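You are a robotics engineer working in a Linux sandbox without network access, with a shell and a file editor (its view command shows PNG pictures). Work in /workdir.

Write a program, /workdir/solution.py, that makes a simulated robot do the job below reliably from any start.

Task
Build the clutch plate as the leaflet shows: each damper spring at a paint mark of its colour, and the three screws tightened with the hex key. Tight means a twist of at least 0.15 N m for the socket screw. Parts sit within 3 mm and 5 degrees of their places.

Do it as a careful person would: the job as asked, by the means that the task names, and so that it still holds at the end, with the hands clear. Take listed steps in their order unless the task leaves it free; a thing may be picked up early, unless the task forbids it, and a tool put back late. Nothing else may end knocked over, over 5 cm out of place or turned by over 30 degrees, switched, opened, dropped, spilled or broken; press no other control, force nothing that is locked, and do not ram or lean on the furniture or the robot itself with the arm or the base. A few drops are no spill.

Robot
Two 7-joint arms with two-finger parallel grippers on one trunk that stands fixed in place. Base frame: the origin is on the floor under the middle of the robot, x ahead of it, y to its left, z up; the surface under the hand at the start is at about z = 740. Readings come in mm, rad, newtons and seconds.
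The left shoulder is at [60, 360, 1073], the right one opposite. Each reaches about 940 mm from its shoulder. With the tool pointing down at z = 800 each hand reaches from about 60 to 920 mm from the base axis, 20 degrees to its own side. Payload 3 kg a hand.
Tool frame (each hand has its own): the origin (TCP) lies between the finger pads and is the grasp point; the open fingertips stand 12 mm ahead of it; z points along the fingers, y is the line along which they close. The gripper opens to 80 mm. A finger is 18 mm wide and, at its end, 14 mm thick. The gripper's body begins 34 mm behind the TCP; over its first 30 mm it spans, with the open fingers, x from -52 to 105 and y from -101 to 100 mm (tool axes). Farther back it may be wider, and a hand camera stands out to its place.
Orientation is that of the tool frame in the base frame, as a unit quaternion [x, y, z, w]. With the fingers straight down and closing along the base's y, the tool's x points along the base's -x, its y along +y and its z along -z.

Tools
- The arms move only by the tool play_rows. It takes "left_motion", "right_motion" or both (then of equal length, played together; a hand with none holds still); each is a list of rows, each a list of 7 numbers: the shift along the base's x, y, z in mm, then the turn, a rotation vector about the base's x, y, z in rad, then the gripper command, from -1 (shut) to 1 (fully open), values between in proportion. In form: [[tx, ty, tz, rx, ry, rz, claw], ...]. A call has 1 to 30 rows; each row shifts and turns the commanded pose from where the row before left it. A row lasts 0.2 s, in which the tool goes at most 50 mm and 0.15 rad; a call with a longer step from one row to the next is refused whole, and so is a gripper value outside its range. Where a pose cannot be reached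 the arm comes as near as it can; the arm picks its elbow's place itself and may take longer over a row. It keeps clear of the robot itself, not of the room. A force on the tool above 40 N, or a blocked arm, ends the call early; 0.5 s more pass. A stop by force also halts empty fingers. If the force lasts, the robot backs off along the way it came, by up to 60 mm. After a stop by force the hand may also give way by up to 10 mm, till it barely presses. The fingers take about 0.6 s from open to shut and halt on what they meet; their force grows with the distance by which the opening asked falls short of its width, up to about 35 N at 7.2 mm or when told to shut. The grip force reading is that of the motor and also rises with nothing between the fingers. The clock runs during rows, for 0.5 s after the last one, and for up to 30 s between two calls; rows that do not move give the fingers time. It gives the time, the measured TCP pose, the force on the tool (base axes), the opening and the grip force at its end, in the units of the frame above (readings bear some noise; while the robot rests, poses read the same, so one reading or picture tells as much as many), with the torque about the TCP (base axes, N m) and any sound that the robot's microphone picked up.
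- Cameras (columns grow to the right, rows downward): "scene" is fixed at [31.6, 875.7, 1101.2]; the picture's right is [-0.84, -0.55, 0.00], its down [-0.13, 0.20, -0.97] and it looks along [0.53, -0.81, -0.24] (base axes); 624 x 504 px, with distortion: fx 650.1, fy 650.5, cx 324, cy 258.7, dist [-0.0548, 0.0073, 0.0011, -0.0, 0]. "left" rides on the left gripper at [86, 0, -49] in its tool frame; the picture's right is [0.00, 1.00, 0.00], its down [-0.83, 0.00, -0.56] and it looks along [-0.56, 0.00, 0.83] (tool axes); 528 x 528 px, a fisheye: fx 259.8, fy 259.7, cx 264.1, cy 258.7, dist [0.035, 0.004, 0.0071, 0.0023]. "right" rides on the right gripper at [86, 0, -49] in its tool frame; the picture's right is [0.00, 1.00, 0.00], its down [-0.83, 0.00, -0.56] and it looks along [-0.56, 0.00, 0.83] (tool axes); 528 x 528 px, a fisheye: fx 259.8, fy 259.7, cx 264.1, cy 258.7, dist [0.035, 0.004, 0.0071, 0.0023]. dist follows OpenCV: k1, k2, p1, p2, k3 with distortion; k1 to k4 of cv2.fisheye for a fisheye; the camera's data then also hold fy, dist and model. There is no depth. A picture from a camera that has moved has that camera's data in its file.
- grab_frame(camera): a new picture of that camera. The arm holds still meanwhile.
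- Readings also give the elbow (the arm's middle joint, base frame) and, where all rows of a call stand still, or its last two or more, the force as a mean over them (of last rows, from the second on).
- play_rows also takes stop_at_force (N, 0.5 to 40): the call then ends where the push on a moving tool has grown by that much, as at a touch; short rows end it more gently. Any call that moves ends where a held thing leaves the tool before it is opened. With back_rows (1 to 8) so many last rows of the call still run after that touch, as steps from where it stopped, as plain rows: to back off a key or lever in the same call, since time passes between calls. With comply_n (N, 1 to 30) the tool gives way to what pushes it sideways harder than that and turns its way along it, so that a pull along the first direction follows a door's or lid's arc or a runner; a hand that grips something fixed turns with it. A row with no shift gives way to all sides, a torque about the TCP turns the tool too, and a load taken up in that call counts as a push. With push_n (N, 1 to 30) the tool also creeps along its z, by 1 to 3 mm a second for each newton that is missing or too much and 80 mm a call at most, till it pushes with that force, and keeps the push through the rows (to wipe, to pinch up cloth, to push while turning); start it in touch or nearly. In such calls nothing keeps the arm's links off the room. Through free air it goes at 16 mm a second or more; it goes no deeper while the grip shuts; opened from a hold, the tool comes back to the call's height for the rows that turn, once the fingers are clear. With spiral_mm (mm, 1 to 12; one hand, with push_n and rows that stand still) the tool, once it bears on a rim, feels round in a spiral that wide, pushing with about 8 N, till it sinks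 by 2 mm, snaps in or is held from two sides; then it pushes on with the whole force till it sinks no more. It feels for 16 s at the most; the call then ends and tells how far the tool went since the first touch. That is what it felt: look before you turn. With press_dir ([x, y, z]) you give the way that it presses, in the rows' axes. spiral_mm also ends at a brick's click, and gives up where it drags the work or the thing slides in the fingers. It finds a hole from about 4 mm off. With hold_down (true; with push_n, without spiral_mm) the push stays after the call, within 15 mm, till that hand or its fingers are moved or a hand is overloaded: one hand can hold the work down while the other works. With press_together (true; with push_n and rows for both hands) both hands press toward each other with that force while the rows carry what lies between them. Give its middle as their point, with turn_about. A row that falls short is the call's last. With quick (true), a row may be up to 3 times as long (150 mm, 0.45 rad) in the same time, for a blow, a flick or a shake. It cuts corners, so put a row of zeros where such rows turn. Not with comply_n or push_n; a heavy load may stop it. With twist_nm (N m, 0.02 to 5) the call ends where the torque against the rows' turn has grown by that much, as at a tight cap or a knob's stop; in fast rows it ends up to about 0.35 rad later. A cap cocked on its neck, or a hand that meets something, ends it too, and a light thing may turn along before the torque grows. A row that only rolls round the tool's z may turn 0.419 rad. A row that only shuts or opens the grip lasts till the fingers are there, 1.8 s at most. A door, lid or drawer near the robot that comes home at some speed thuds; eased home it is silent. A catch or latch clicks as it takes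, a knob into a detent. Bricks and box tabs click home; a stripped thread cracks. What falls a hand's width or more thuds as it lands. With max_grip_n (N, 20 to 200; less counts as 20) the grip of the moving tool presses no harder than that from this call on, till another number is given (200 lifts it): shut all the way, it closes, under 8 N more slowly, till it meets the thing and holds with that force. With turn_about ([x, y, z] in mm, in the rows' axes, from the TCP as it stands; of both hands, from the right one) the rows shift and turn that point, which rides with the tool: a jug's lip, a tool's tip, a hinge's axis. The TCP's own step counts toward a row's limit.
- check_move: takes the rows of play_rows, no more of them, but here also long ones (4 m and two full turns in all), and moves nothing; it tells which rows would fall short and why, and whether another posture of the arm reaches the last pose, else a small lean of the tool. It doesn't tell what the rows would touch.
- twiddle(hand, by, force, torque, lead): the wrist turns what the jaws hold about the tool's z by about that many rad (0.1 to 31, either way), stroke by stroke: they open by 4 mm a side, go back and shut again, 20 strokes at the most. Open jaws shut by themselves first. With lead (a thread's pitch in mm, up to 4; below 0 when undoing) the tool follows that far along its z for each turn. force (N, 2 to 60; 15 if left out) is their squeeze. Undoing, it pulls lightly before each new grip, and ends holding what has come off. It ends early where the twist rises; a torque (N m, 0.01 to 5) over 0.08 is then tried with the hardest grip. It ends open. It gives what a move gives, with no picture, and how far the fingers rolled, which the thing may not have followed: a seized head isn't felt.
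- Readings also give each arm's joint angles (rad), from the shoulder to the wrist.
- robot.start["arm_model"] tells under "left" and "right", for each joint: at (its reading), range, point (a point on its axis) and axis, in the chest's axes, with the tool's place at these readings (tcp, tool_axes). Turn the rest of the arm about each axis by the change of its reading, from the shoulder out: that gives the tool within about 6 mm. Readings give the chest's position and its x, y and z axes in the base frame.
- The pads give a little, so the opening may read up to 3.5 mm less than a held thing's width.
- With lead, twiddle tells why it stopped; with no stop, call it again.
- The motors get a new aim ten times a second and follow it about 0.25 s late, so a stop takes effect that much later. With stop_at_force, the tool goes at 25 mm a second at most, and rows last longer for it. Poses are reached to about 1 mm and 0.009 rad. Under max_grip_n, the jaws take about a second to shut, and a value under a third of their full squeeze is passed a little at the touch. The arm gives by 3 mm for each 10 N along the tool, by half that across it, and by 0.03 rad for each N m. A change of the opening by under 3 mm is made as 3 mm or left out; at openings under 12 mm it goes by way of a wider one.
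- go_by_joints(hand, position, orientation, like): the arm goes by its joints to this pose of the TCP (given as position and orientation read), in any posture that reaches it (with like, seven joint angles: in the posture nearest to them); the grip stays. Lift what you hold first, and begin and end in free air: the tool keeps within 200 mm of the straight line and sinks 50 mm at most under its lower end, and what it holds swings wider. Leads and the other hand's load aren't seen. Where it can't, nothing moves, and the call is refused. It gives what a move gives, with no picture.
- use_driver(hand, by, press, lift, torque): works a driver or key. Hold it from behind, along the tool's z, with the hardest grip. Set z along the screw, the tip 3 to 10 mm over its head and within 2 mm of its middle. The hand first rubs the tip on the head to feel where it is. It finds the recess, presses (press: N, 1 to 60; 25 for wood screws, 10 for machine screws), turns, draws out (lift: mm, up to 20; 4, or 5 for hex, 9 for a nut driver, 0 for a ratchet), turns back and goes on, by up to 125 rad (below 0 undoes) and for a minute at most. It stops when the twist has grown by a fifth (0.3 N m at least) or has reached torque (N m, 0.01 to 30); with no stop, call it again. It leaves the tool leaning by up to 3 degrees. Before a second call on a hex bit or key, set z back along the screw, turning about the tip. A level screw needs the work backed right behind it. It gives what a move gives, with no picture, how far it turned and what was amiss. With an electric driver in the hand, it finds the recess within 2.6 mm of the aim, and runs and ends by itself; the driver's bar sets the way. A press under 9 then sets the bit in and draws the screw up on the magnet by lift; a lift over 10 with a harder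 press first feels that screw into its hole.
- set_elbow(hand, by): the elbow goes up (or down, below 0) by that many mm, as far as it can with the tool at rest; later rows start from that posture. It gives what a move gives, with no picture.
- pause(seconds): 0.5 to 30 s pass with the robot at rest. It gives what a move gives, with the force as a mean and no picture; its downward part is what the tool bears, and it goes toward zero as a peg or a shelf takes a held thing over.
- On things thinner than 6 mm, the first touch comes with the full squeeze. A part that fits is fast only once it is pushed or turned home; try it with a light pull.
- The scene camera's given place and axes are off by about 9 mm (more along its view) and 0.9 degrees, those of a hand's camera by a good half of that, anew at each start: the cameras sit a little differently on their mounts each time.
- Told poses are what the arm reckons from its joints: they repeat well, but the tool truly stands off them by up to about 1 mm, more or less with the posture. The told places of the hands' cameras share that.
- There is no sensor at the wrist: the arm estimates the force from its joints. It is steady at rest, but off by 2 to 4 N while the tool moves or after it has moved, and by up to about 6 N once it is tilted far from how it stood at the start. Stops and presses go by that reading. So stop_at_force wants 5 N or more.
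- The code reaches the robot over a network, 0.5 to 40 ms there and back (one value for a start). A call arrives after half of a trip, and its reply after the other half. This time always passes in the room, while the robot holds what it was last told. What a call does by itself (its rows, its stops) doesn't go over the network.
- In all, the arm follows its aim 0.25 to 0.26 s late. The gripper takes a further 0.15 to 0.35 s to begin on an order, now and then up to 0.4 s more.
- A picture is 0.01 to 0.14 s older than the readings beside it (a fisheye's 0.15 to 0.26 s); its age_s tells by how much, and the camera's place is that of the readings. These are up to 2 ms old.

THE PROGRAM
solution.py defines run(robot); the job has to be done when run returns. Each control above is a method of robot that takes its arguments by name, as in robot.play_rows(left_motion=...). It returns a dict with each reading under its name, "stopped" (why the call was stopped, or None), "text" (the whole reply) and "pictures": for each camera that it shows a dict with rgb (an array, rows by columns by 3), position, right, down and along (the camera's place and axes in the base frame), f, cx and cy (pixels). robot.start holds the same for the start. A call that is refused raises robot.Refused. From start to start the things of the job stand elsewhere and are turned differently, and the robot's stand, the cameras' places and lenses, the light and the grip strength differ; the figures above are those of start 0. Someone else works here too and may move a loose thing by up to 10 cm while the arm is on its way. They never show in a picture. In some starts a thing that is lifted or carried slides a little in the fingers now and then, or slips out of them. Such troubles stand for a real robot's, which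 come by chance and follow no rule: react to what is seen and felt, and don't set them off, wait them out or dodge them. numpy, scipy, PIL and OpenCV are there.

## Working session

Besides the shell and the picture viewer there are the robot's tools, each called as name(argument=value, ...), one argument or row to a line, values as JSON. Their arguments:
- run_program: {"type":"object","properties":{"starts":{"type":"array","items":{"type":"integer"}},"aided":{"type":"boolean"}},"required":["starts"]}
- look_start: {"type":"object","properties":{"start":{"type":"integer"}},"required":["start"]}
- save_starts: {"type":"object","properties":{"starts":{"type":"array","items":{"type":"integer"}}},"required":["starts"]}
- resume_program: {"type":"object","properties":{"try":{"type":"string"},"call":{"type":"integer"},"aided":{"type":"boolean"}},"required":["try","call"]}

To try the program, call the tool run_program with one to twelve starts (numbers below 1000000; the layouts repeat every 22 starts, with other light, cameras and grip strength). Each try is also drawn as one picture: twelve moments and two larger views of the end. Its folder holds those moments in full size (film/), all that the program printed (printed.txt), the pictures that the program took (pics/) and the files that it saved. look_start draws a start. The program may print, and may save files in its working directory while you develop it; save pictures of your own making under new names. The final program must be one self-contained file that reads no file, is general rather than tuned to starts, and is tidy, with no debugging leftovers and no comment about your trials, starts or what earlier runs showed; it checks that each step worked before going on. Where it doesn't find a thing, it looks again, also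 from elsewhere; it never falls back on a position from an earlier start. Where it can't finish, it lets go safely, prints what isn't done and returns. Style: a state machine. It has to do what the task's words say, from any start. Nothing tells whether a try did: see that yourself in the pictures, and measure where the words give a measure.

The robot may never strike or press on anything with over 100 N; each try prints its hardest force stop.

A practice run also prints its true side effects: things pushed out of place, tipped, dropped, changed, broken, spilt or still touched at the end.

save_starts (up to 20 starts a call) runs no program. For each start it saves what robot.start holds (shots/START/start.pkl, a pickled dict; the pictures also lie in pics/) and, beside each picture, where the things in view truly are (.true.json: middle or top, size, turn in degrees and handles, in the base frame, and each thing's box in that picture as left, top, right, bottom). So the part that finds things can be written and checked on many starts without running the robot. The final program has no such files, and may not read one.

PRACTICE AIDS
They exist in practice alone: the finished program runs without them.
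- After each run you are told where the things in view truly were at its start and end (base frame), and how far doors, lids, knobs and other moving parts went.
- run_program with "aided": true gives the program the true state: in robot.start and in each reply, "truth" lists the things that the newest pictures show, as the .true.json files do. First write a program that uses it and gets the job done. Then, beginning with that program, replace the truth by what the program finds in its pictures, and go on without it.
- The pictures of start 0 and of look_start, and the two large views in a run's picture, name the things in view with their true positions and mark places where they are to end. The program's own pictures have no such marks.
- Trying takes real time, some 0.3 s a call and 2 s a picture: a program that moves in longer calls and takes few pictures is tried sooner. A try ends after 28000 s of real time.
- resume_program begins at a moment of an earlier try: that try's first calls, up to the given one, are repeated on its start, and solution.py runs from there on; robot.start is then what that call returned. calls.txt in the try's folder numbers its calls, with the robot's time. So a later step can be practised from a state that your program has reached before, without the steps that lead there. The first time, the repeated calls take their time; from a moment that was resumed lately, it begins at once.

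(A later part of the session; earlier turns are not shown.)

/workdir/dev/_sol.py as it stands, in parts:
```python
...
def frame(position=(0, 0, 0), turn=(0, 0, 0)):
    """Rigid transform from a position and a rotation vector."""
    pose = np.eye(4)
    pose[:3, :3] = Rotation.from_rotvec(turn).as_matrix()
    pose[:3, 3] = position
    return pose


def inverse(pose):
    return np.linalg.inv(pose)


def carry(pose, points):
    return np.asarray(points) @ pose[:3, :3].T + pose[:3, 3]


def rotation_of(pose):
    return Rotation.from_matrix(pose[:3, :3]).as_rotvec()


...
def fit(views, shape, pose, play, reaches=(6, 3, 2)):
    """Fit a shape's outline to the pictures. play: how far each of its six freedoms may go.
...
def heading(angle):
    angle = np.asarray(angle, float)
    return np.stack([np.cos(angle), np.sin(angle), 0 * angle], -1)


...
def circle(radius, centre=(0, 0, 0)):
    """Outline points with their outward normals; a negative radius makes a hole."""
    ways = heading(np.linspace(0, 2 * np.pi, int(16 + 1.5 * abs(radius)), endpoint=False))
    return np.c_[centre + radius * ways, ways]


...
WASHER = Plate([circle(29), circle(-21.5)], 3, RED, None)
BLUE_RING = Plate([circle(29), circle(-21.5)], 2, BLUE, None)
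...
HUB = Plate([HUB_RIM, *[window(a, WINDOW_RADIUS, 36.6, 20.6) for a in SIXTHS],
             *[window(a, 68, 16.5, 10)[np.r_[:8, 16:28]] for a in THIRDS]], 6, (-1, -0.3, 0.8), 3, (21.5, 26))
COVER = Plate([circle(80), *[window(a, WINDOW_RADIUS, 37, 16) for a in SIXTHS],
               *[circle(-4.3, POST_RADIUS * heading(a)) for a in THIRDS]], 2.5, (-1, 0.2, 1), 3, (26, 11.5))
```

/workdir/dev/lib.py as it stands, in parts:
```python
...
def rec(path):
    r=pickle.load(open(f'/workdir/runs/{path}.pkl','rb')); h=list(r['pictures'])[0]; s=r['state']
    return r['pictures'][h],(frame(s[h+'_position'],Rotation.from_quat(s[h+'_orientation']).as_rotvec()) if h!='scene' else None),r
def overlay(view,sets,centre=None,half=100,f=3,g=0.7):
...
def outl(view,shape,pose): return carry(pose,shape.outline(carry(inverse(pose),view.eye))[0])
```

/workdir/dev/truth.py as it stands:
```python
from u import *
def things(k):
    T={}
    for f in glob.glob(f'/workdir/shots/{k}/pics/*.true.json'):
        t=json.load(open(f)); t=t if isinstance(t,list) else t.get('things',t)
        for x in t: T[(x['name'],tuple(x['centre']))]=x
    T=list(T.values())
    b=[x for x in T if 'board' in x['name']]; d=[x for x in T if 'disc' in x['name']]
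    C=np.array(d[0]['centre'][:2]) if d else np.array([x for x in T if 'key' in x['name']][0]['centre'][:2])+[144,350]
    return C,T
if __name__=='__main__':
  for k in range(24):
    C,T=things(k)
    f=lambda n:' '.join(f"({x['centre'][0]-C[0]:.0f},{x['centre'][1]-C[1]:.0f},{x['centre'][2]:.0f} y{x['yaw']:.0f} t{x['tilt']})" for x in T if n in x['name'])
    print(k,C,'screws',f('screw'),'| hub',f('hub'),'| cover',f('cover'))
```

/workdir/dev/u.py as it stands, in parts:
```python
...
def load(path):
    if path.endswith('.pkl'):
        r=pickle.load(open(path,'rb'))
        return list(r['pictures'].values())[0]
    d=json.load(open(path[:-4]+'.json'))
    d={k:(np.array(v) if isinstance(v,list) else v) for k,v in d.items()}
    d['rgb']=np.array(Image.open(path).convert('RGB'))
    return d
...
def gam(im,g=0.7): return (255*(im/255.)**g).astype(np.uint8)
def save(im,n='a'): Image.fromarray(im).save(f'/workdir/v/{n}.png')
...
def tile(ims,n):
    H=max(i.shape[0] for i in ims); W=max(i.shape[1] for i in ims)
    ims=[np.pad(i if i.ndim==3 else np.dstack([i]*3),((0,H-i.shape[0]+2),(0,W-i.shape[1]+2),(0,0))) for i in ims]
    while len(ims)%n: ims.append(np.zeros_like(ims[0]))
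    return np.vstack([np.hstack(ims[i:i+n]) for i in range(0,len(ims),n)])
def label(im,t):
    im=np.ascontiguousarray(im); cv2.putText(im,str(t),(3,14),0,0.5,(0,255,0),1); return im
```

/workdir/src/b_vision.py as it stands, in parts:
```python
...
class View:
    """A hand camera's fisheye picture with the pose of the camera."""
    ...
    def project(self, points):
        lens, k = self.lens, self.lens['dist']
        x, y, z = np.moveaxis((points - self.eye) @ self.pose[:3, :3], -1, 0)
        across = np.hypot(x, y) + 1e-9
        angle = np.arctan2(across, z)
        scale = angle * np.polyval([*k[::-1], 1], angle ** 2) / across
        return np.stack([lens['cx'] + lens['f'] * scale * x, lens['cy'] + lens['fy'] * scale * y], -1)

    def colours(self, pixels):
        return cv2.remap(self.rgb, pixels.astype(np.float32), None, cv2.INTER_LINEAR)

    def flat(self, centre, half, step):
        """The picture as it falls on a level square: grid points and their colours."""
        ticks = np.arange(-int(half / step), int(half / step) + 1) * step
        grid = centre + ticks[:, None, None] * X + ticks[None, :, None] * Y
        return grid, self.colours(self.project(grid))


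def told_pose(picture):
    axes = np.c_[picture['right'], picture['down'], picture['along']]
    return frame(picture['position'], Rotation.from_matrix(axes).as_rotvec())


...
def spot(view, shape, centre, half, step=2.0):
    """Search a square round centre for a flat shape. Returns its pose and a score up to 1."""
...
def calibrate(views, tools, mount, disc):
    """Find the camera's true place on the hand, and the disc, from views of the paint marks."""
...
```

```bash
cd /workdir/dev; cat > t12.py <<'E'
from lib import *
from truth import things
CAL=pickle.load(open('cal.pkl','rb'))
ims=[]
for k in [1,2,5,6,7,8,9,10,11,13,14,19]:
    p,t,r=rec(f'011_start{k}/right_survey'); m,d,g=CAL[k,'right']
    v=View(p,t@m,100/g); C=d[:3,3]
    ys=np.arange(-390,-80,0.7); xs=np.arange(-230,-100,0.7)
    G=np.array([C[0],C[1],750])+xs[:,None,None]*X+ys[None,:,None]*Y
    ims.append(label(gam(np.clip(v.colours(v.project(G)),0,255).astype(np.uint8)),k))
save(tile(ims,3))
E
python3 t12.py
```

```text
(no output)
```

View /workdir/v/a.png

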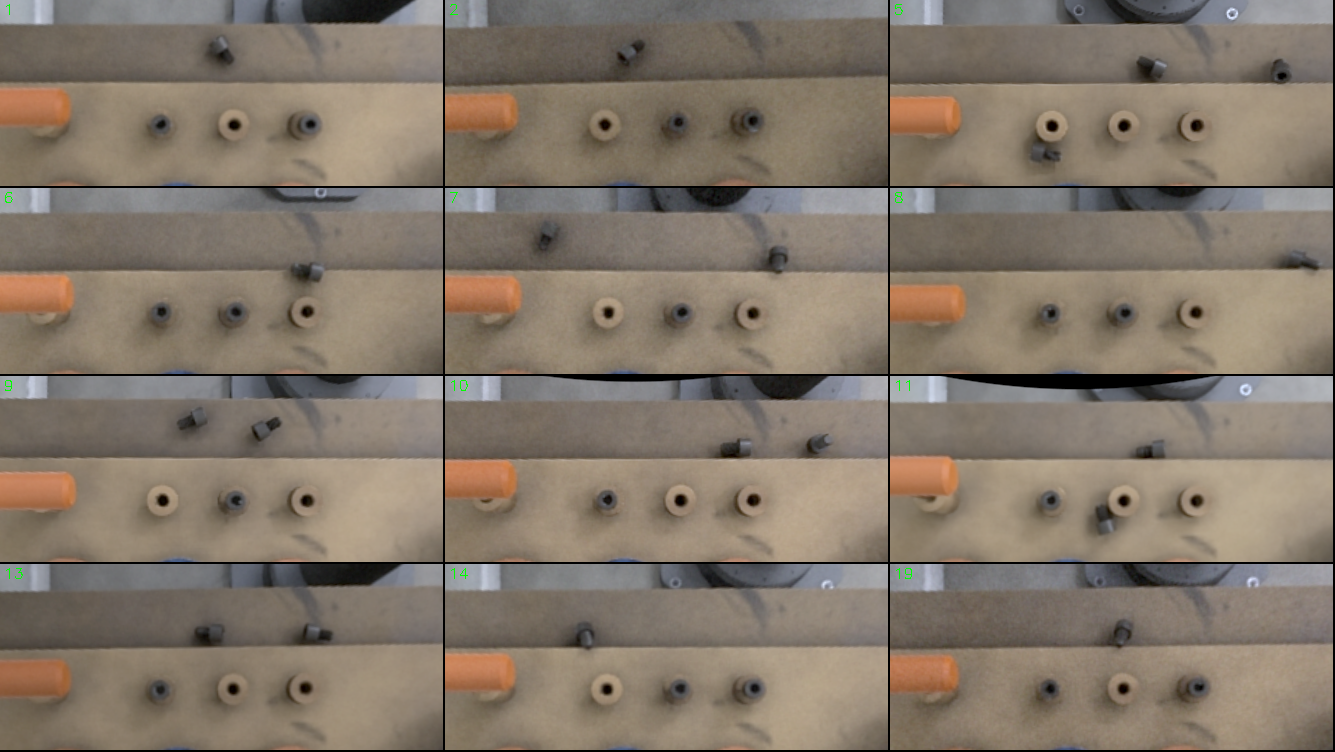

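```bash
cd /workdir; df -h . | tail -1; du -sh runs; ls runs/007_start0/pics | head -8; ls runs/007_start0/pics | wc -l; head -12 runs/007_start0/calls.txt | cut -c1-200; cat runs/007_start0/pics/$(ls runs/007_start0/pics | grep json | sed -n 5p) | tr -d ' \n' | cut -c1-600; echo; cd dev; python3 - <<'E'
from truth import *
for k in range(22):
    C,T=things(k)
    print(k,[(x['name'][-12:],(np.array(x['centre'])-[*C,0]).round().tolist(),x['size'],x['yaw']) for x in T if any(n in x['name'] for n in ['leaflet'])]) if k%4==0 else 0
C,T=things(5)
for x in T: print({k:v for k,v in x.items() if k not in('box',)})
E
```

```text
/dev/vda        252G  1.9G   80G   3% /
426M	runs
000_left.json
000_left.png
000_right.json
000_right.png
000_scene.json
000_scene.png
006_right.json
006_right.png
124
1 1.4 s go_by_joints
2 5.6 s go_by_joints
3 6.7 s play_rows
4 8.6 s play_rows
5 8.6 s grab_frame
6 10.2 s play_rows
7 11.5 s play_rows
8 13.4 s play_rows
9 15.3 s play_rows
10 15.3 s grab_frame
11 17.3 s go_by_joints
12 18.5 s play_rows
{"position":[531.7,-369.4,1160.7],"right":[-0.9691,0.072,-0.2357],"down":[-0.0309,0.9132,0.4063],"along":[0.2445,0.401,-0.8828],"f":259.8,"cx":264.1,"cy":258.7,"fy":259.7,"dist":[0.035,0.004,0.0071,0.0023],"model":"fisheye","age_s":0.226}

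0 [('late leaflet', [289.0, -55.0, 873.0], [420.0, 193.0, 265.0], -94.0)]
4 []
8 [('late leaflet', [300.0, -19.0, 873.0], [420.0, 193.0, 265.0], -87.0)]
12 [('late leaflet', [307.0, -16.0, 873.0], [420.0, 193.0, 265.0], -98.0)]
16 [('late leaflet', [267.0, -112.0, 873.0], [420.0, 193.0, 265.0], -91.0)]
20 []
{'name': 'splined hub', 'centre': [607.0, 332.0, 768.0], 'size': [149.0, 147.0, 32.0], 'yaw': -90.0, 'tilt': 0, 'foot_top_z': [752.0, 784.0]}
{'name': 'damper cover', 'centre': [663.0, -269.0, 759.0], 'size': [161.0, 159.0, 14.0], 'yaw': 47.0, 'tilt': 0, 'foot_top_z': [752.0, 766.0]}
{'name': 'friction washer', 'centre': [473.0, -120.0, 761.0], 'size': [59.0, 58.0, 3.0], 'yaw': -90.0, 'tilt': 0, 'foot_top_z': [760.0, 763.0]}
{'name': 'friction washer', 'centre': [473.0, -270.0, 761.0], 'size': [59.0, 58.0, 3.0], 'yaw': -90.0, 'tilt': 0, 'foot_top_z': [760.0, 763.0]}
{'name': 'blue preload ring', 'centre': [473.0, -195.0, 761.0], 'size': [59.0, 58.0, 2.0], 'yaw': -90.0, 'tilt': 0, 'foot_top_z': [760.0, 762.0]}
{'name': 'red damper spring', 'centre': [541.0, 445.0, 762.0], 'size': [36.0, 20.0, 20.0], 'yaw': -149.0, 'tilt': 0, 'foot_top_z': [752.0, 772.0]}
{'name': 'yellow damper spring', 'centre': [463.0, 514.0, 750.0], 'size': [36.0, 20.0, 20.0], 'yaw': -10.0, 'tilt': 126, 'foot_top_z': [736.0, 764.0]}
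{'name': 'red damper spring', 'centre': [483.0, 337.0, 762.0], 'size': [36.0, 20.0, 20.0], 'yaw': -90.0, 'tilt': 0, 'foot_top_z': [752.0, 772.0]}
{'name': 'yellow damper spring', 'centre': [439.0, 369.0, 762.0], 'size': [36.0, 20.0, 20.0], 'yaw': 8.0, 'tilt': 0, 'foot_top_z': [752.0, 772.0]}
{'name': 'red damper spring', 'centre': [483.0, 269.0, 762.0], 'size': [36.0, 20.0, 20.0], 'yaw': -90.0, 'tilt': 0, 'foot_top_z': [752.0, 772.0]}
{'name': 'yellow damper spring', 'centre': [421.0, 269.0, 762.0], 'size': [36.0, 20.0, 20.0], 'yaw': -90.0, 'tilt': 0, 'foot_top_z': [752.0, 772.0]}
{'name': 'socket screw', 'centre': [365.0, -47.0, 749.0], 'size': [13.0, 13.0, 20.0], 'yaw': -180.0, 'tilt': 43, 'foot_top_z': [736.0, 762.0]}
{'name': 'socket screw', 'centre': [361.0, -137.0, 746.0], 'size': [13.0, 13.0, 20.0], 'yaw': 157.0, 'tilt': 89, 'foot_top_z': [738.0, 754.0]}
{'name': 'socket screw', 'centre': [424.0, -210.0, 758.0], 'size': [13.0, 13.0, 20.0], 'yaw': -9.0, 'tilt': 89, 'foot_top_z': [750.0, 766.0]}
{'name': 'clutch plate leaflet', 'centre': [839.0, 100.0, 873.0], 'size': [420.0, 193.0, 265.0], 'yaw': -94.0, 'tilt': 0, 'foot_top_z': [740.0, 1005.0]}
{'name': 'lined clutch disc', 'centre': [547.0, 70.0, 788.0], 'size': [280.0, 280.0, 72.0], 'yaw': -90.0, 'tilt': 0, 'foot_top_z': [752.0, 824.0]}
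```

```bash
cd /workdir; cat runs/007_start0/solution.py | sed -n '100,200p' | cut -c1-220
```

```text
        a.grip(h,25); a.dz(h,50,step=20); a.truth(h,'red' if k<3 else 'yellow',f's{k}4')
        a.dz(h,30,step=30)
    a.joints('left',[480,400,1000],D())
    h='right'
    ring([472.3,-120.3],90,(826,800),'x','washer',90)
    ring([472.3,-195.3],90,(826,802),'b','ring',90)
    a.joints(h,[610.3,-266.3,850],D(31)); a.grip(h,70); a.truth(h,'cover','c0')
    a.fine(h,[610.3,-266.3,785],D(31)); a.truth(h,'cover','c1')
    a.go(h,[610.3,-266.3,768],step=5); a.grip(h,0); a.dz(h,15); a.dz(h,100,step=30); a.truth(h,'cover','c2')
    a.joints(h,[*CR,875],D(0)); a.fine(h,[*CR,835],D(0)); a.truth(h,'cover','c3')
    a.dz(h,-30,step=2,stop_at_force=10); a.truth(h,'cover','c4')
    a.grip(h,70); a.dz(h,70,step=20); a.truth(h,'','c5')
```

```bash
cd /workdir/dev; cat > t13.py <<'E'
from lib import *
from truth import things
CAL=pickle.load(open('cal.pkl','rb'))
ims=[]
for k in [1,2,5,6,7,8,9,10,11,13,14,19]:
    out=f'{k}'
    for h,shape,name,off,z,half in [('left',HUB,'hub',(80,310),758,140),('right',COVER,'cover',(80,-300),754.5,140),('right',WASHER,'washer',(-74,-190),763,50),('right',WASHER,'washer',(-74,-340),763,50),('right',BLUE_RING,'ring',(-74,-265),762,150)]:
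        p,t,r=rec(f'011_start{k}/{h}_survey'); m,d,g=CAL[k,h]
        v=View(p,t@m,100/g); C=d[:3,3]
        pose,sc=spot(v,shape,np.r_[C[:2]+off,z],half)
        pose,q=fit([v],shape,pose,[5,5,0,0,0,5])
        T=[x for x in things(k)[1] if name in x['name']]; T=min(T,key=lambda x:np.linalg.norm(pose[:2,3]-x['centre'][:2]))
        out+=f" | {name} {sc:.2f} {q:.2f} {(pose[:2,3]-T['centre'][:2]).round()}"+(f" {(np.degrees(rotation_of(pose)[2])-T['yaw'])%120:.0f}" if shape.folds else '')
        if k in(1,7,11) and shape.folds: ims.append(overlay(v,[outl(v,shape,pose)],pose[:3,3],90,2))
    print(out)
save(tile(ims,3))
E
python3 t13.py
```

```text
1 | hub 0.49 0.51 [ 1. -2.] 89 | cover 0.83 0.70 [ 1. -0.] 90 | washer 0.76 0.48 [-0.  0.] | washer 0.78 0.37 [ 0. -0.] | ring 0.94 0.39 [-0. -1.]
2 | hub 0.54 0.54 [ 0. -1.] 90 | cover 0.81 0.67 [0. 3.] 91 | washer 0.72 0.66 [-2.  1.] | washer 0.75 0.59 [ 1. -0.] | ring 0.94 0.47 [-1. -0.]
5 | hub 0.77 0.70 [ 1. -0.] 90 | cover 0.83 0.79 [2. 0.] 90 | washer 0.73 0.43 [0. 1.] | washer 0.77 0.47 [1. 1.] | ring 0.94 0.59 [0. 1.]
6 | hub 0.77 0.76 [-1.  0.] 90 | cover 0.81 0.78 [ 2. -0.] 90 | washer 0.75 0.50 [ 1. -0.] | washer 0.77 0.43 [ 1. -0.] | ring 0.94 0.49 [0. 0.]
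7 | hub 0.56 0.55 [ 1. -1.] 89 | cover 0.79 0.76 [ 0. -2.] 90 | washer 0.74 0.49 [ 0. -0.] | washer 0.77 0.45 [-1.  0.] | ring 0.94 0.58 [-1. -0.]
8 | hub 0.75 0.75 [-1. -0.] 90 | cover 0.83 0.74 [2. 0.] 90 | washer 0.73 0.56 [-1.  0.] | washer 0.77 0.54 [0. 0.] | ring 0.94 0.42 [-0.  0.]
9 | hub 0.63 0.61 [ 1. -1.] 90 | cover 0.82 0.76 [ 1. -1.] 90 | washer 0.74 0.50 [-0.  0.] | washer 0.76 0.45 [-0.  0.] | ring 0.94 0.58 [-1.  0.]
10 | hub 0.76 0.73 [-1.  0.] 90 | cover 0.83 0.77 [1. 0.] 90 | washer 0.71 0.45 [-0.  1.] | washer 0.77 0.53 [0. 1.] | ring 0.94 0.56 [-0.  1.]
11 | hub 0.62 0.54 [-0.  1.] 91 | cover 0.83 0.78 [ 2. -1.] 90 | washer 0.74 0.54 [-0.  1.] | washer 0.77 0.33 [1. 0.] | ring 0.94 0.45 [ 0. -0.]
13 | hub 0.76 0.72 [ 0. -1.] 90 | cover 0.82 0.70 [2. 1.] 91 | washer 0.74 0.45 [ 1. -1.] | washer 0.77 0.42 [ 2. -1.] | ring 0.94 0.53 [ 1. -1.]
14 | hub 0.77 0.68 [-1. -0.] 90 | cover 0.80 0.78 [1. 0.] 90 | washer 0.76 0.56 [-0.  0.] | washer 0.77 0.58 [0. 1.] | ring 0.94 0.63 [-0.  0.]
19 | hub 0.67 0.58 [ 1. -0.] 89 | cover 0.82 0.69 [2. 2.] 91 | washer 0.74 0.51 [-1.  0.] | washer 0.76 0.47 [1. 1.] | ring 0.94 0.40 [-0.  0.]
```

View /workdir/v/a.png

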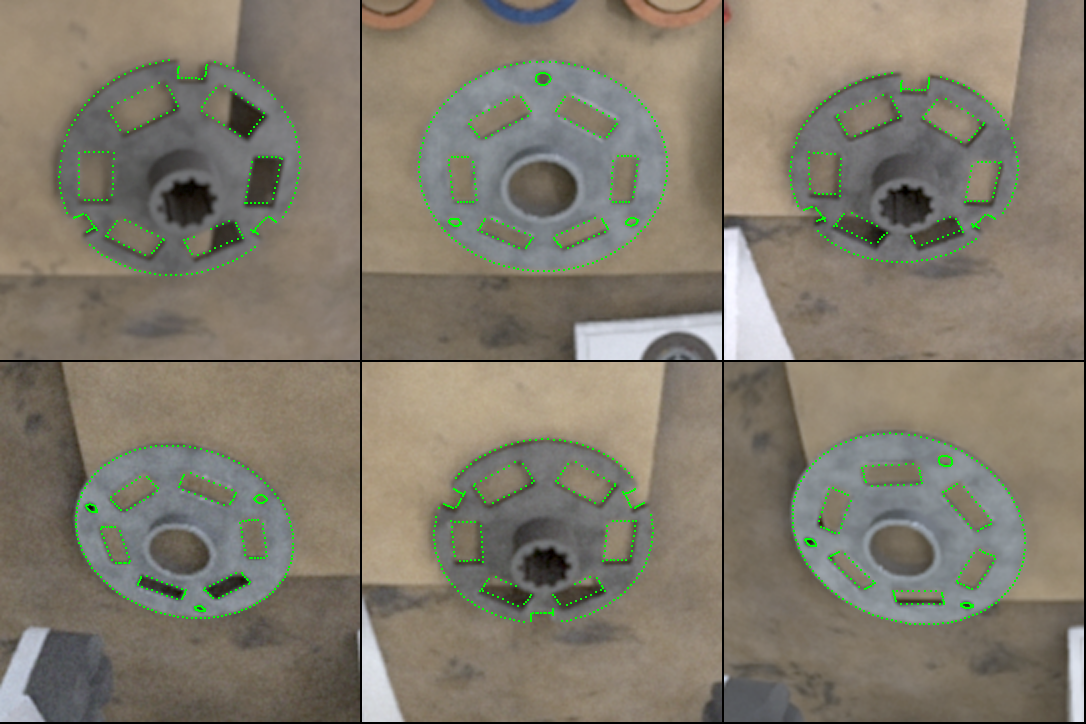

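```bash
cd /workdir/dev; cat > t14.py <<'E'
from lib import *
s=pickle.load(open('../shots/0/start.pkl','rb')); M={}
for h in ['left','right']:
    mount=inverse(frame(s[h+'_position'],Rotation.from_quat(s[h+'_orientation']).as_rotvec()))@told_pose(s['pictures'][h])
    R=[rec(f'005_start0/cal_{h}{i}') for i in range(10)]
    V=[View(p,t@mount) for p,t,r in R]
    m,d,e=calibrate(V,[t for p,t,r in R],mount,frame([547,70,778.3]))
    g=np.median([np.median(v.colours(v.project(carry(d,np.r_[32*heading(np.arange(60)/60*6.28),72*heading(np.arange(60)/60*6.28)])[None]))[0],0) for v in V],0)
    M[h]=(m,d,g); print(m[:3,3],d[:3,3],rotation_of(d)*100,e,g)
pickle.dump(M,open('m0.pkl','wb'))
E
python3 t14.py; cat > t15.py <<'E'
from lib import *
M=pickle.load(open('m0.pkl','rb')); ims=[]
def V(n):
    p,t,r=rec('007_start0/'+n); h=list(r['pictures'])[0]; m,d,g=M[h]
    return View(p,t@m,100/g),t,r
for pre,shape,p0,dz in [('h',HUB,frame([607,332,758]),-20),('c',COVER,frame([611,-266,754.5],0.55*Z),-13.5),('x',WASHER,frame([473,-120,763]),-7.5),('b',BLUE_RING,frame([473,-195,762]),-8.5)]:
    for i in [0,2,3,5]:
        v,t,r=V(f'{pre}{i}')
        if i==0: pose,_=spot(v,shape,p0[:3,3],20)
        elif i==5: pose=frame([547,70,{'h':787,'c':794.5,'x':790,'b':792}[pre]])
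        else: pose=frame(t[:3,3]+dz*Z,Z*(rotation_of(t@inverse(t0))[2]+y0))
        pose,q=fit([v],shape,pose,[5,5,0,0,0,5] if i==0 else [3,3,3,2,2,2])
        if i==0: y0=rotation_of(pose)[2]; t0=V(f'{pre}2')[1]
        print(pre,i,t[:3,3],pose[:3,3],pose[:3,3]-t[:3,3],rotation_of(pose)*100,q.round(2),[x['centre'] for x in r.get('truth',[])][:0])
        ims.append(cv2.resize(overlay(v,[outl(v,shape,pose)],None,90,2),(400,400),interpolation=cv2.INTER_AREA))
save(tile(ims,4))
E
python3 t15.py
```

```text
[ 85.19   0.33 -43.58] [546.57  70.25 778.3 ] [ 0.    0.   -0.26] 0.17906650739474905 [102.99  95.13  81.6 ]
[ 83.18 -10.55 -46.71] [546.41  70.08 778.3 ] [0.   0.   0.21] 0.20997442709974182 [110.16 100.72  83.51]
h 0 [576.7 283.7 799.9] [614.13 323.11 758.  ] [ 37.43  39.41 -41.9 ] [  0.     0.   157.59] 0.06 []
h 2 [545.5  69.8 854.8] [546.4   69.71 835.57] [  0.9   -0.09 -19.23] [  1.44  -0.05 159.64] 0.19 []
h 3 [545.5  70.5 822.4] [546.46  70.56 803.1 ] [  0.96   0.06 -19.3 ] [  1.65   0.35 158.19] 0.11 []
h 5 [545.6  70.  875.1] [546.66  69.71 787.34] [  1.06  -0.29 -87.76] [-0.    0.88 -0.06] 0.28 []
c 0 [ 610.2 -266.7  850.1] [ 609.93 -266.65  754.5 ] [ -0.27   0.05 -95.6 ] [ 0.    0.   53.51] 0.57 []
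c 2 [ 609.6 -266.3  883. ] [ 609.96 -266.07  869.98] [  0.36   0.23 -13.02] [ 0.35  0.1  53.89] 0.4 []
c 3 [545.8  69.5 835.3] [546.19  69.44 822.26] [  0.39  -0.06 -13.04] [-0.03  0.02 -0.31] 0.38 []
c 5 [546.2  69.6 875.1] [547.09  69.53 795.46] [  0.89  -0.07 -79.64] [-0.01  0.09 -0.4 ] 0.55 []
x 0 [ 471.7 -120.   785.3] [ 473.18 -120.56  763.  ] [  1.48  -0.56 -22.3 ] [ 0.    0.   -0.57] 0.25 []
x 2 [ 472.  -120.3  926. ] [ 472.08 -121.33  919.24] [ 0.08 -1.03 -6.76] [ 0.3   0.26 -0.28] 0.48 []
x 3 [546.3  69.8 826.2] [546.45  69.08 819.15] [ 0.15 -0.72 -7.05] [ 0.82 -0.29 -0.39] 0.46 []
x 5 [546.3  69.1 870.2] [546.13  68.43 791.84] [ -0.17  -0.67 -78.36] [-2.06 -0.1  -0.  ] 0.33 []
b 0 [ 472.6 -195.1  785.6] [ 472.93 -194.24  762.  ] [  0.33   0.86 -23.6 ] [ 0.   0.  -0.6] 0.28 []
b 2 [ 472.4 -195.   925.6] [ 472.3  -194.81  917.12] [-0.1   0.19 -8.48] [-0.34 -0.29 -0.64] 0.4 []
b 3 [546.1  69.5 826. ] [545.77  68.96 817.72] [-0.33 -0.54 -8.28] [ 0.28 -1.74 -1.1 ] 0.3 []
b 5 [546.1  69.3 872. ] [545.96  68.59 793.14] [ -0.14  -0.71 -78.86] [-2.22  0.93 -0.03] 0.32 []
```

View /workdir/v/a.png

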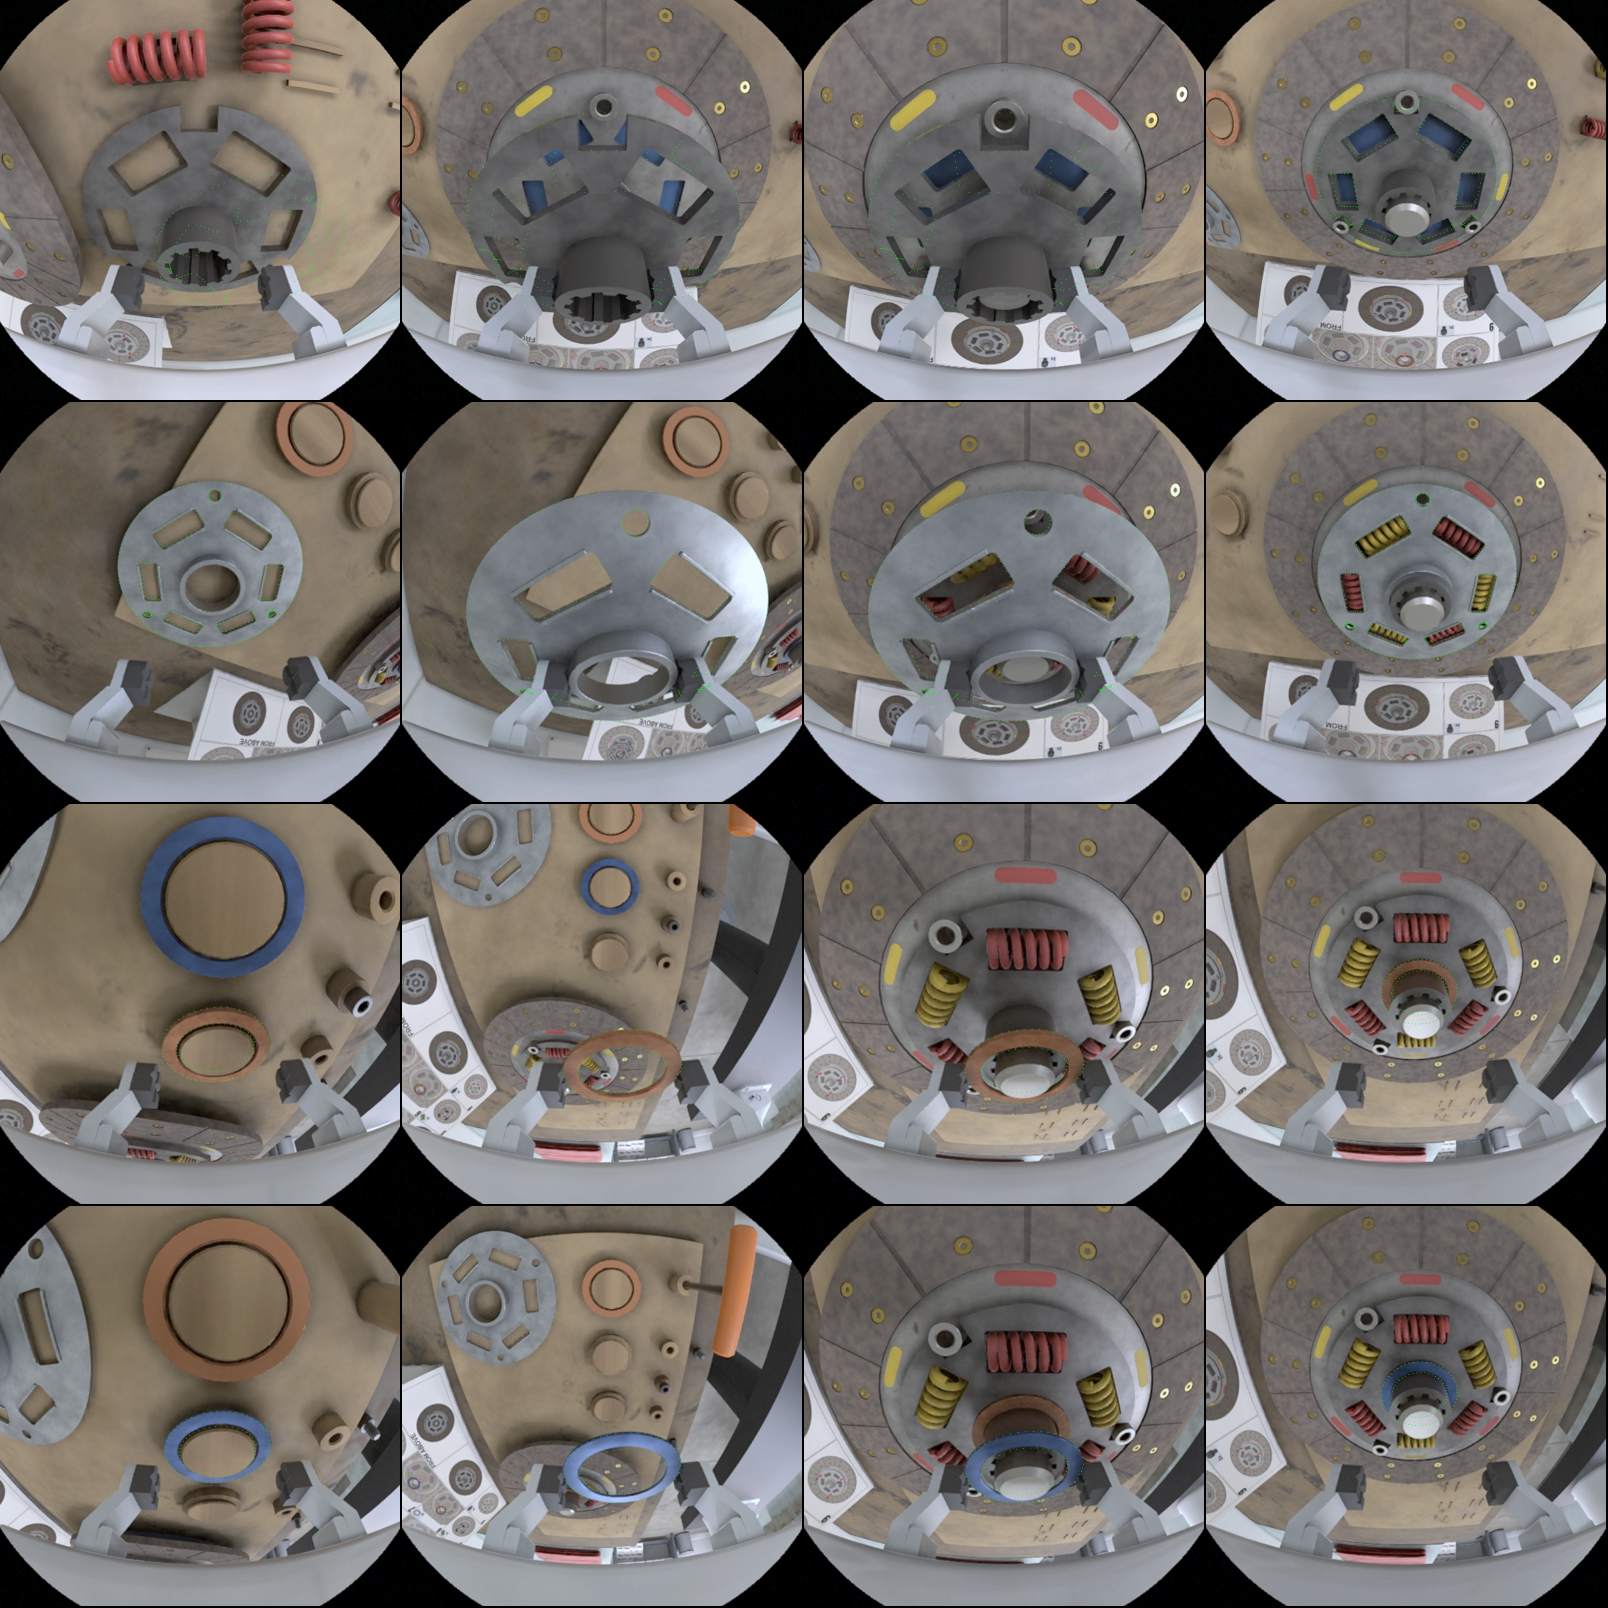

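```bash
cd /workdir/dev; cat > t16.py <<'E'
from lib import *
from truth import things
ims=[]
for k in range(22):
    C,T=things(k); im=np.full((300,330,3),90,np.uint8)
    P=lambda p:(int(p[1]-170),int(p[0]+230)); 
    cv2.rectangle(im,P((-175,170)),P((152,392)),(150,130,100),-1)
    for x in T:
        c=np.array(x['centre'])-[*C,0]
        if 'hub' in x['name']: cv2.circle(im,P(c),74,(60,60,60),-1)
        if 'spring' in x['name']:
            b=cv2.boxPoints((P(c),(36,20),90-x['yaw'])).astype(int); cv2.fillPoly(im,[b],(255,60,60) if 'red' in x['name'] else (240,220,0)); cv2.polylines(im,[b],True,(0,0,0))
            if c[2]!=762: cv2.putText(im,f"{c[2]:.0f}",P(c),0,0.4,(255,255,255))
    ims.append(cv2.resize(label(im,k),None,fx=0.6,fy=0.6,interpolation=cv2.INTER_AREA))
save(tile(ims,6))
E
python3 t16.py
```

```text
(no output)
```

View /workdir/v/a.png

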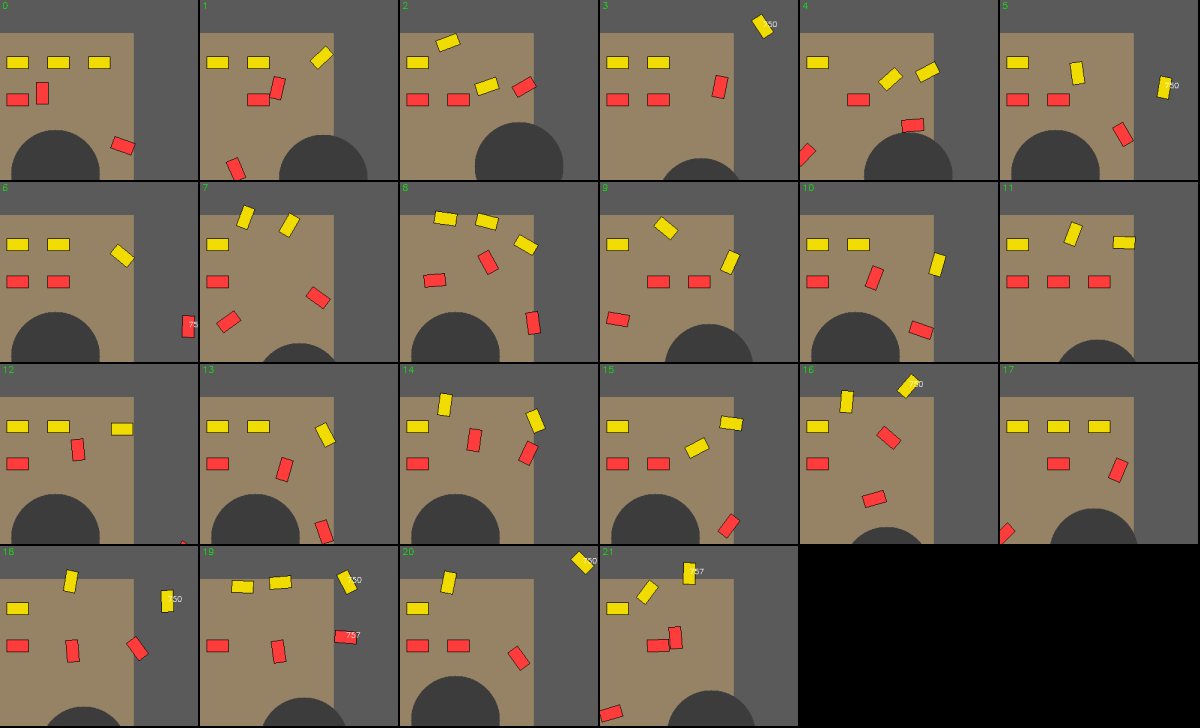

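```bash
cd /workdir; grep -E "^(fine|left \[|right \[|grip)" runs/007_start0/printed.txt | sed -n '1,60p' | cut -c1-170; sed -n '84,101p' runs/007_start0/solution.py | cut -c1-240
```

```text
grip right 62 62.1 0.1 None [-0.7, 1.4, -2.1]
fine right [ 472.3 -270.3  785. ] [[-80.3, 23.0]] [ 80.3 -23.  174.8] [ 0.017 -0.316 -1.479]
right [ 472.3 -270.3  770.5] [ 80.2 -22.6 174.5] [ 0.019 -0.318 -1.479] None [-1.4, -0.3, -1.1]
grip right 0 0.0 27.4 None [-1.4, -0.2, -1.1]
right [ 472.3 -270.3  785.5] [ 80.  -22.3 174.2] [ 0.019 -0.318 -1.479] None [-0.3, 0.4, -2.4]
right [ 472.3 -270.3  925.5] [ 79.9 -23.5 174.6] [ 0.017 -0.316 -1.479] None [-0.8, 0.4, -2.1]
fine right [546.2  69.6 795. ] [[0.8, -0.2]] [-0.8  0.2 40.8] [-0.001  0.004  0.003]
right [545.4  69.8 829.8] [ 0.8 -0.2  5.9] [0. 0. 0.] stopped in row 3 (right hand): the force on the tool changed by as much as was asked; the commanded pose now lies on
grip right 62 61.9 0.0 None [0.1, 0.3, -0.7]
right [546.2  69.6 905.7] [-0.7  0.2 -0.2] [0. 0. 0.] None [0.6, 0.0, -1.4]
grip left 60 60.0 0.0 None [1.1, 1.3, -1.7]
fine left [577.1 283.  800. ] [[-0.4, 0.2], [-0.4, 0.2], [-0.4, 0.2], [-0.4, 0.2], [0.4, -0.7]] [-0.4  0.7 -0.1] [-0.002  0.002  0.005]
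left [577.1 283.  778. ] [-0.6  0.2 -0.4] [-0.002  0.002  0.005] None [1.5, -1.6, 0.4]
grip left 0 43.0 35.0 None [0.0, -0.4, 2.0]
left [577.1 283.  793. ] [-0.5  0.3  0.4] [-0.002  0.002 -0.003] None [1.2, -0.5, -7.5]
left [577.1 283.  873. ] [-0.4  0.4 -0.2] [-0.002  0.004 -0.003] None [1.4, -0.8, -7.8]
fine left [545.6  70.  855. ] [[0.1, 0.2]] [-0.1 -0.2 -0.2] [ 0.004 -0.002  0.002]
left [545.6  70.  823. ] [-0.1  0.5 -0.6] [ 0.004 -0.002  0.002] None [-1.1, -0.2, -6.7]
left [545.6  70.  805. ] [0.6 0.1 1. ] [ 0.002 -0.002  0.002] None [0.2, 0.6, -4.6]
grip left 60 60.0 0.1 None [-0.3, 0.6, -0.3]
left [545.6  70.  875. ] [0.  0.  0.1] [ 0.002 -0.002  0.004] None [1.5, -1.2, -2.1]
grip left 34 34.0 0.0 None [1.8, -0.4, -1.4]
fine left [482.3 269.  785. ] [[0.0, 0.2]] [ 0.  -0.2  0. ] [ 0.    -0.003 -0.   ]
left [482.3 269.  771. ] [ 0.5 -0.1 -0.2] [ 0.    -0.003 -0.   ] None [1.2, 0.2, -0.8]
grip left 0 18.5 35.2 None [1.1, 0.0, -0.9]
left [482.3 269.  786. ] [-0.1  0.  -0.5] [ 0.    -0.003 -0.   ] None [1.8, 0.4, -0.5]
left [482.3 269.  866. ] [-0.3 -0.1  0. ] [ 0.    -0.003 -0.   ] None [1.6, 1.5, -2.0]
fine left [500.6  96.  809. ] [[0.3, 0.0]] [-0.3  0.   0. ] [-0.004 -0.     0.002]
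left [500.6  96.  799.5] [0.2 0.2 0.7] [-0.004 -0.     0.002] None [0.6, -0.3, -1.6]
grip left 25 24.7 0.0 None [0.9, -0.5, -1.6]
left [500.6  96.  849.5] [-0.4  0.1  0.7] [-0.004 -0.     0.002] None [1.9, 0.8, -1.6]
left [500.6  96.  879.5] [0.1 0.4 0.5] [-0.004 -0.     0.002] None [1.9, -0.4, -0.7]
grip left 34 33.7 0.0 None [0.4, 0.0, -1.1]
fine left [471.3 310.  785. ] [[0.1, 0.0]] [-0.1  0.   0.1] [ 0.002 -0.002  0.002]
left [471.3 310.  771. ] [0.3 0.2 0.2] [ 0.    -0.002  0.002] None [0.6, -0.1, -1.6]
grip left 0 18.5 34.9 None [0.6, -0.5, -1.3]
left [471.3 310.  786. ] [ 0.  -0.1 -0.6] [ 0.002 -0.002  0.002] None [2.0, -0.5, -2.9]
left [471.3 310.  866. ] [-0.3  0.1 -0.3] [ 0.002 -0.002  0.002] None [0.5, -0.5, -1.9]
fine left [545.6  18.  809. ] [[0.1, 0.5], [0.0, 0.4], [-0.3, -1.0], [0.1, 0.5], [0.1, 0.5]] [-0.1  0.3  0.6] [ 0.002  0.002 -0.002]
left [545.6  18.  799.5] [0.2 0.4 0.5] [ 0.002  0.004 -0.002] None [1.2, 0.1, -0.9]
grip left 25 24.5 0.0 None [0.7, -1.4, -0.2]
left [545.6  18.  849.5] [0.  0.6 0.6] [0.002 0.    0.   ] None [0.6, 0.4, -2.5]
left [545.6  18.  879.5] [-0.1  0.8  0.6] [0.002 0.    0.   ] None [1.9, -0.1, -2.0]
grip left 34 33.7 0.0 None [1.5, 0.0, -1.7]
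fine left [559.3 445.  785. ] [[0.1, 0.2]] [-0.1 -0.2  0.1] [-0.002 -0.001 -0.002]
left [559.3 445.  771. ] [-0.1 -0.1  0. ] [-0.002 -0.001 -0.002] None [2.0, -0.4, -2.7]
grip left 0 18.5 34.7 None [2.1, -0.2, -2.5]
left [559.3 445.  786. ] [0.1 0.4 0.2] [-0.002 -0.001 -0.002] None [2.0, -0.1, -2.3]
left [559.3 445.  866. ] [ 0.2  0.1 -0.3] [-0.002 -0.001 -0.002] None [0.9, -0.1, -2.4]
fine left [590.6  96.  809. ] [[0.0, -0.1]] [-0.   0.1 -0.3] [ 0.001  0.002 -0.003]
left [590.6  96.  799.5] [0.1 0.1 0.3] [ 0.001  0.002 -0.003] None [1.0, 0.3, -1.0]
grip left 25 24.1 0.0 None [3.2, 1.2, -0.6]
left [590.6  96.  849.5] [-0.1  0.2  0.4] [-0.002  0.001 -0.003] None [2.0, -0.9, -1.3]
left [590.6  96.  879.5] [0.1 0.  1. ] [-0.002  0.001 -0.003] None [1.7, -0.2, -2.3]
grip left 34 33.7 0.0 None [1.5, -0.7, -2.3]
fine left [420.3 269.  785. ] [[-0.1, -0.5], [-0.5, 0.2], [0.0, 0.4], [0.0, 0.4], [0.6, -0.2]] [-0.6  0.2  0. ] [-0.     0.003 -0.   ]
left [420.3 269.  771. ] [-0.1  0.1  0. ] [-0.     0.003 -0.   ] None [1.4, 0.2, -0.9]
grip left 0 18.5 35.1 None [1.3, 0.2, -0.9]
left [420.3 269.  786. ] [-0.3  0.1 -0.1] [-0.     0.003 -0.   ] None [1.4, -0.5, -1.5]
left [420.3 269.  866. ] [-0.5  0.5  0.1] [-0.     0.003 -0.   ] None [1.1, 0.6, -2.0]
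    a.joints(h,[580,313,850],D(3)); a.grip(h,60); a.truth(h,'hub','h0')
    r=a.shot(h,'h00'); t=[t for t in r['truth'] if 'hub' in t['name']][0]; p=np.array(t['centre'][:2])+[-0.9,0]; yw=t['yaw']+90
    a.fine(h,[*p,800],D(yw)); a.truth(h,'hub','h0')
    a.go(h,[*p,778],step=5); a.grip(h,0); a.dz(h,15); a.dz(h,80,step=30); a.truth(h,'hub','h1')
    a.joints(h,[*CL,875],D(0)); a.fine(h,[*CL,855],D(0)); a.truth(h,'hub','h2')
    a.dz(h,-32,step=2,stop_at_force=10); a.truth(h,'hub','h3')
    a.dz(h,-18,step=2,stop_at_force=10); a.truth(h,'hub','h4')
    a.grip(h,60); a.dz(h,70,step=20); a.truth(h,'hub','h5')
    for k,(x,y,gy,ang,yaw) in enumerate([(483,269,-90,150,-120),(472,310,0,270,0),(560,445,-109,30,-60),(421,269,-90,210,-60),(421,337,-90,90,0),(421,405,-90,330,-120)]):
        x-=0.7
        a.joints(h,[x,y,880],D(gy)); a.grip(h,34)
        a.fine(h,[x,y,785],D(gy)); a.shot(h,f's{k}0')
        a.go(h,[x,y,771],step=5); a.grip(h,0); a.dz(h,15); a.dz(h,80,step=30); a.shot(h,f's{k}1')
        p=CL+52*np.array([np.cos(np.radians(ang)),np.sin(np.radians(ang))])
        a.joints(h,[*p,870],D(yaw)); a.fine(h,[*p,809],D(yaw)); a.shot(h,f's{k}2')
        a.dz(h,-9.5,step=1); a.shot(h,f's{k}3')
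        a.grip(h,25); a.dz(h,50,step=20); a.truth(h,'red' if k<3 else 'yellow',f's{k}4')
        a.dz(h,30,step=30)
```

```bash
cd /workdir/dev; cat > t17.py <<'E'
from lib import *
from truth import things
CAL=pickle.load(open('cal.pkl','rb'))
ims=[]
def med(v,c,r):
    g=np.array(c,float)+np.r_[r*heading(np.arange(20)/20*6.28),0.5*r*heading(np.arange(20)/20*6.28)]
    return np.median(v.colours(v.project(g[None]))[0],0)
for k in [1,2,5,6,7,8,9,10,11,13,14,19]:
    p,t,r=rec(f'011_start{k}/left_survey'); m,d,g=CAL[k,'left']
    v=View(p,t@m,100/g); C=d[:3,3]; T=things(k)[1]
    f=lambda c:(np.log(c+8)@np.array([[1,-1,0],[0,1,-1]]).T).round(2)
    out=[f(np.median([med(v,x['centre'],6) for x in T if n in x['name']],0)) for n in('red','yellow')]+[f(med(v,C+[-20,220,-26],15)),f(med(v,C+[-80,440,-38],15))]
    print(k,*out,med(v,C+[-20,220,-26],15).round())
    if k in(1,6,13,19):
        G,c=v.flat(C+[-40,330,-16],200,1); ims.append(label(gam(np.clip(c,0,255).astype(np.uint8)),k))
save(tile(ims,2))
E
python3 t17.py
```

```text
1 [0.83 0.04] [0.16 0.9 ] [0.15 0.24] [0.1  0.09] [119. 101.  78.]
2 [0.77 0.01] [0.14 0.8 ] [0.14 0.21] [0.09 0.06] [141. 121.  97.]
5 [0.83 0.05] [0.16 0.98] [0.14 0.23] [0.22 0.39] [153. 132. 103.]
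6 [0.83 0.06] [0.18 0.93] [0.16 0.22] [0.11 0.07] [139. 117.  93.]
7 [0.77 0.03] [0.16 0.9 ] [0.16 0.21] [0.1  0.07] [132. 111.  88.]
8 [0.78 0.03] [0.15 0.85] [0.14 0.24] [0.09 0.09] [118. 101.  78.]
9 [0.75 0.02] [0.15 0.87] [0.15 0.21] [0.11 0.08] [110.  94.  74.]
10 [0.78 0.04] [0.14 0.89] [0.15 0.24] [0.1  0.08] [126. 107.  83.]
11 [0.82 0.04] [0.15 0.98] [0.14 0.25] [0.1  0.09] [143. 123.  94.]
13 [0.82 0.08] [0.16 0.95] [0.15 0.26] [0.09 0.1 ] [122. 103.  78.]
14 [0.77 0.08] [0.15 0.96] [0.14 0.24] [0.09 0.09] [139. 119.  92.]
19 [0.8  0.05] [0.16 0.91] [0.15 0.23] [0.15 0.06] [145. 123.  97.]
```

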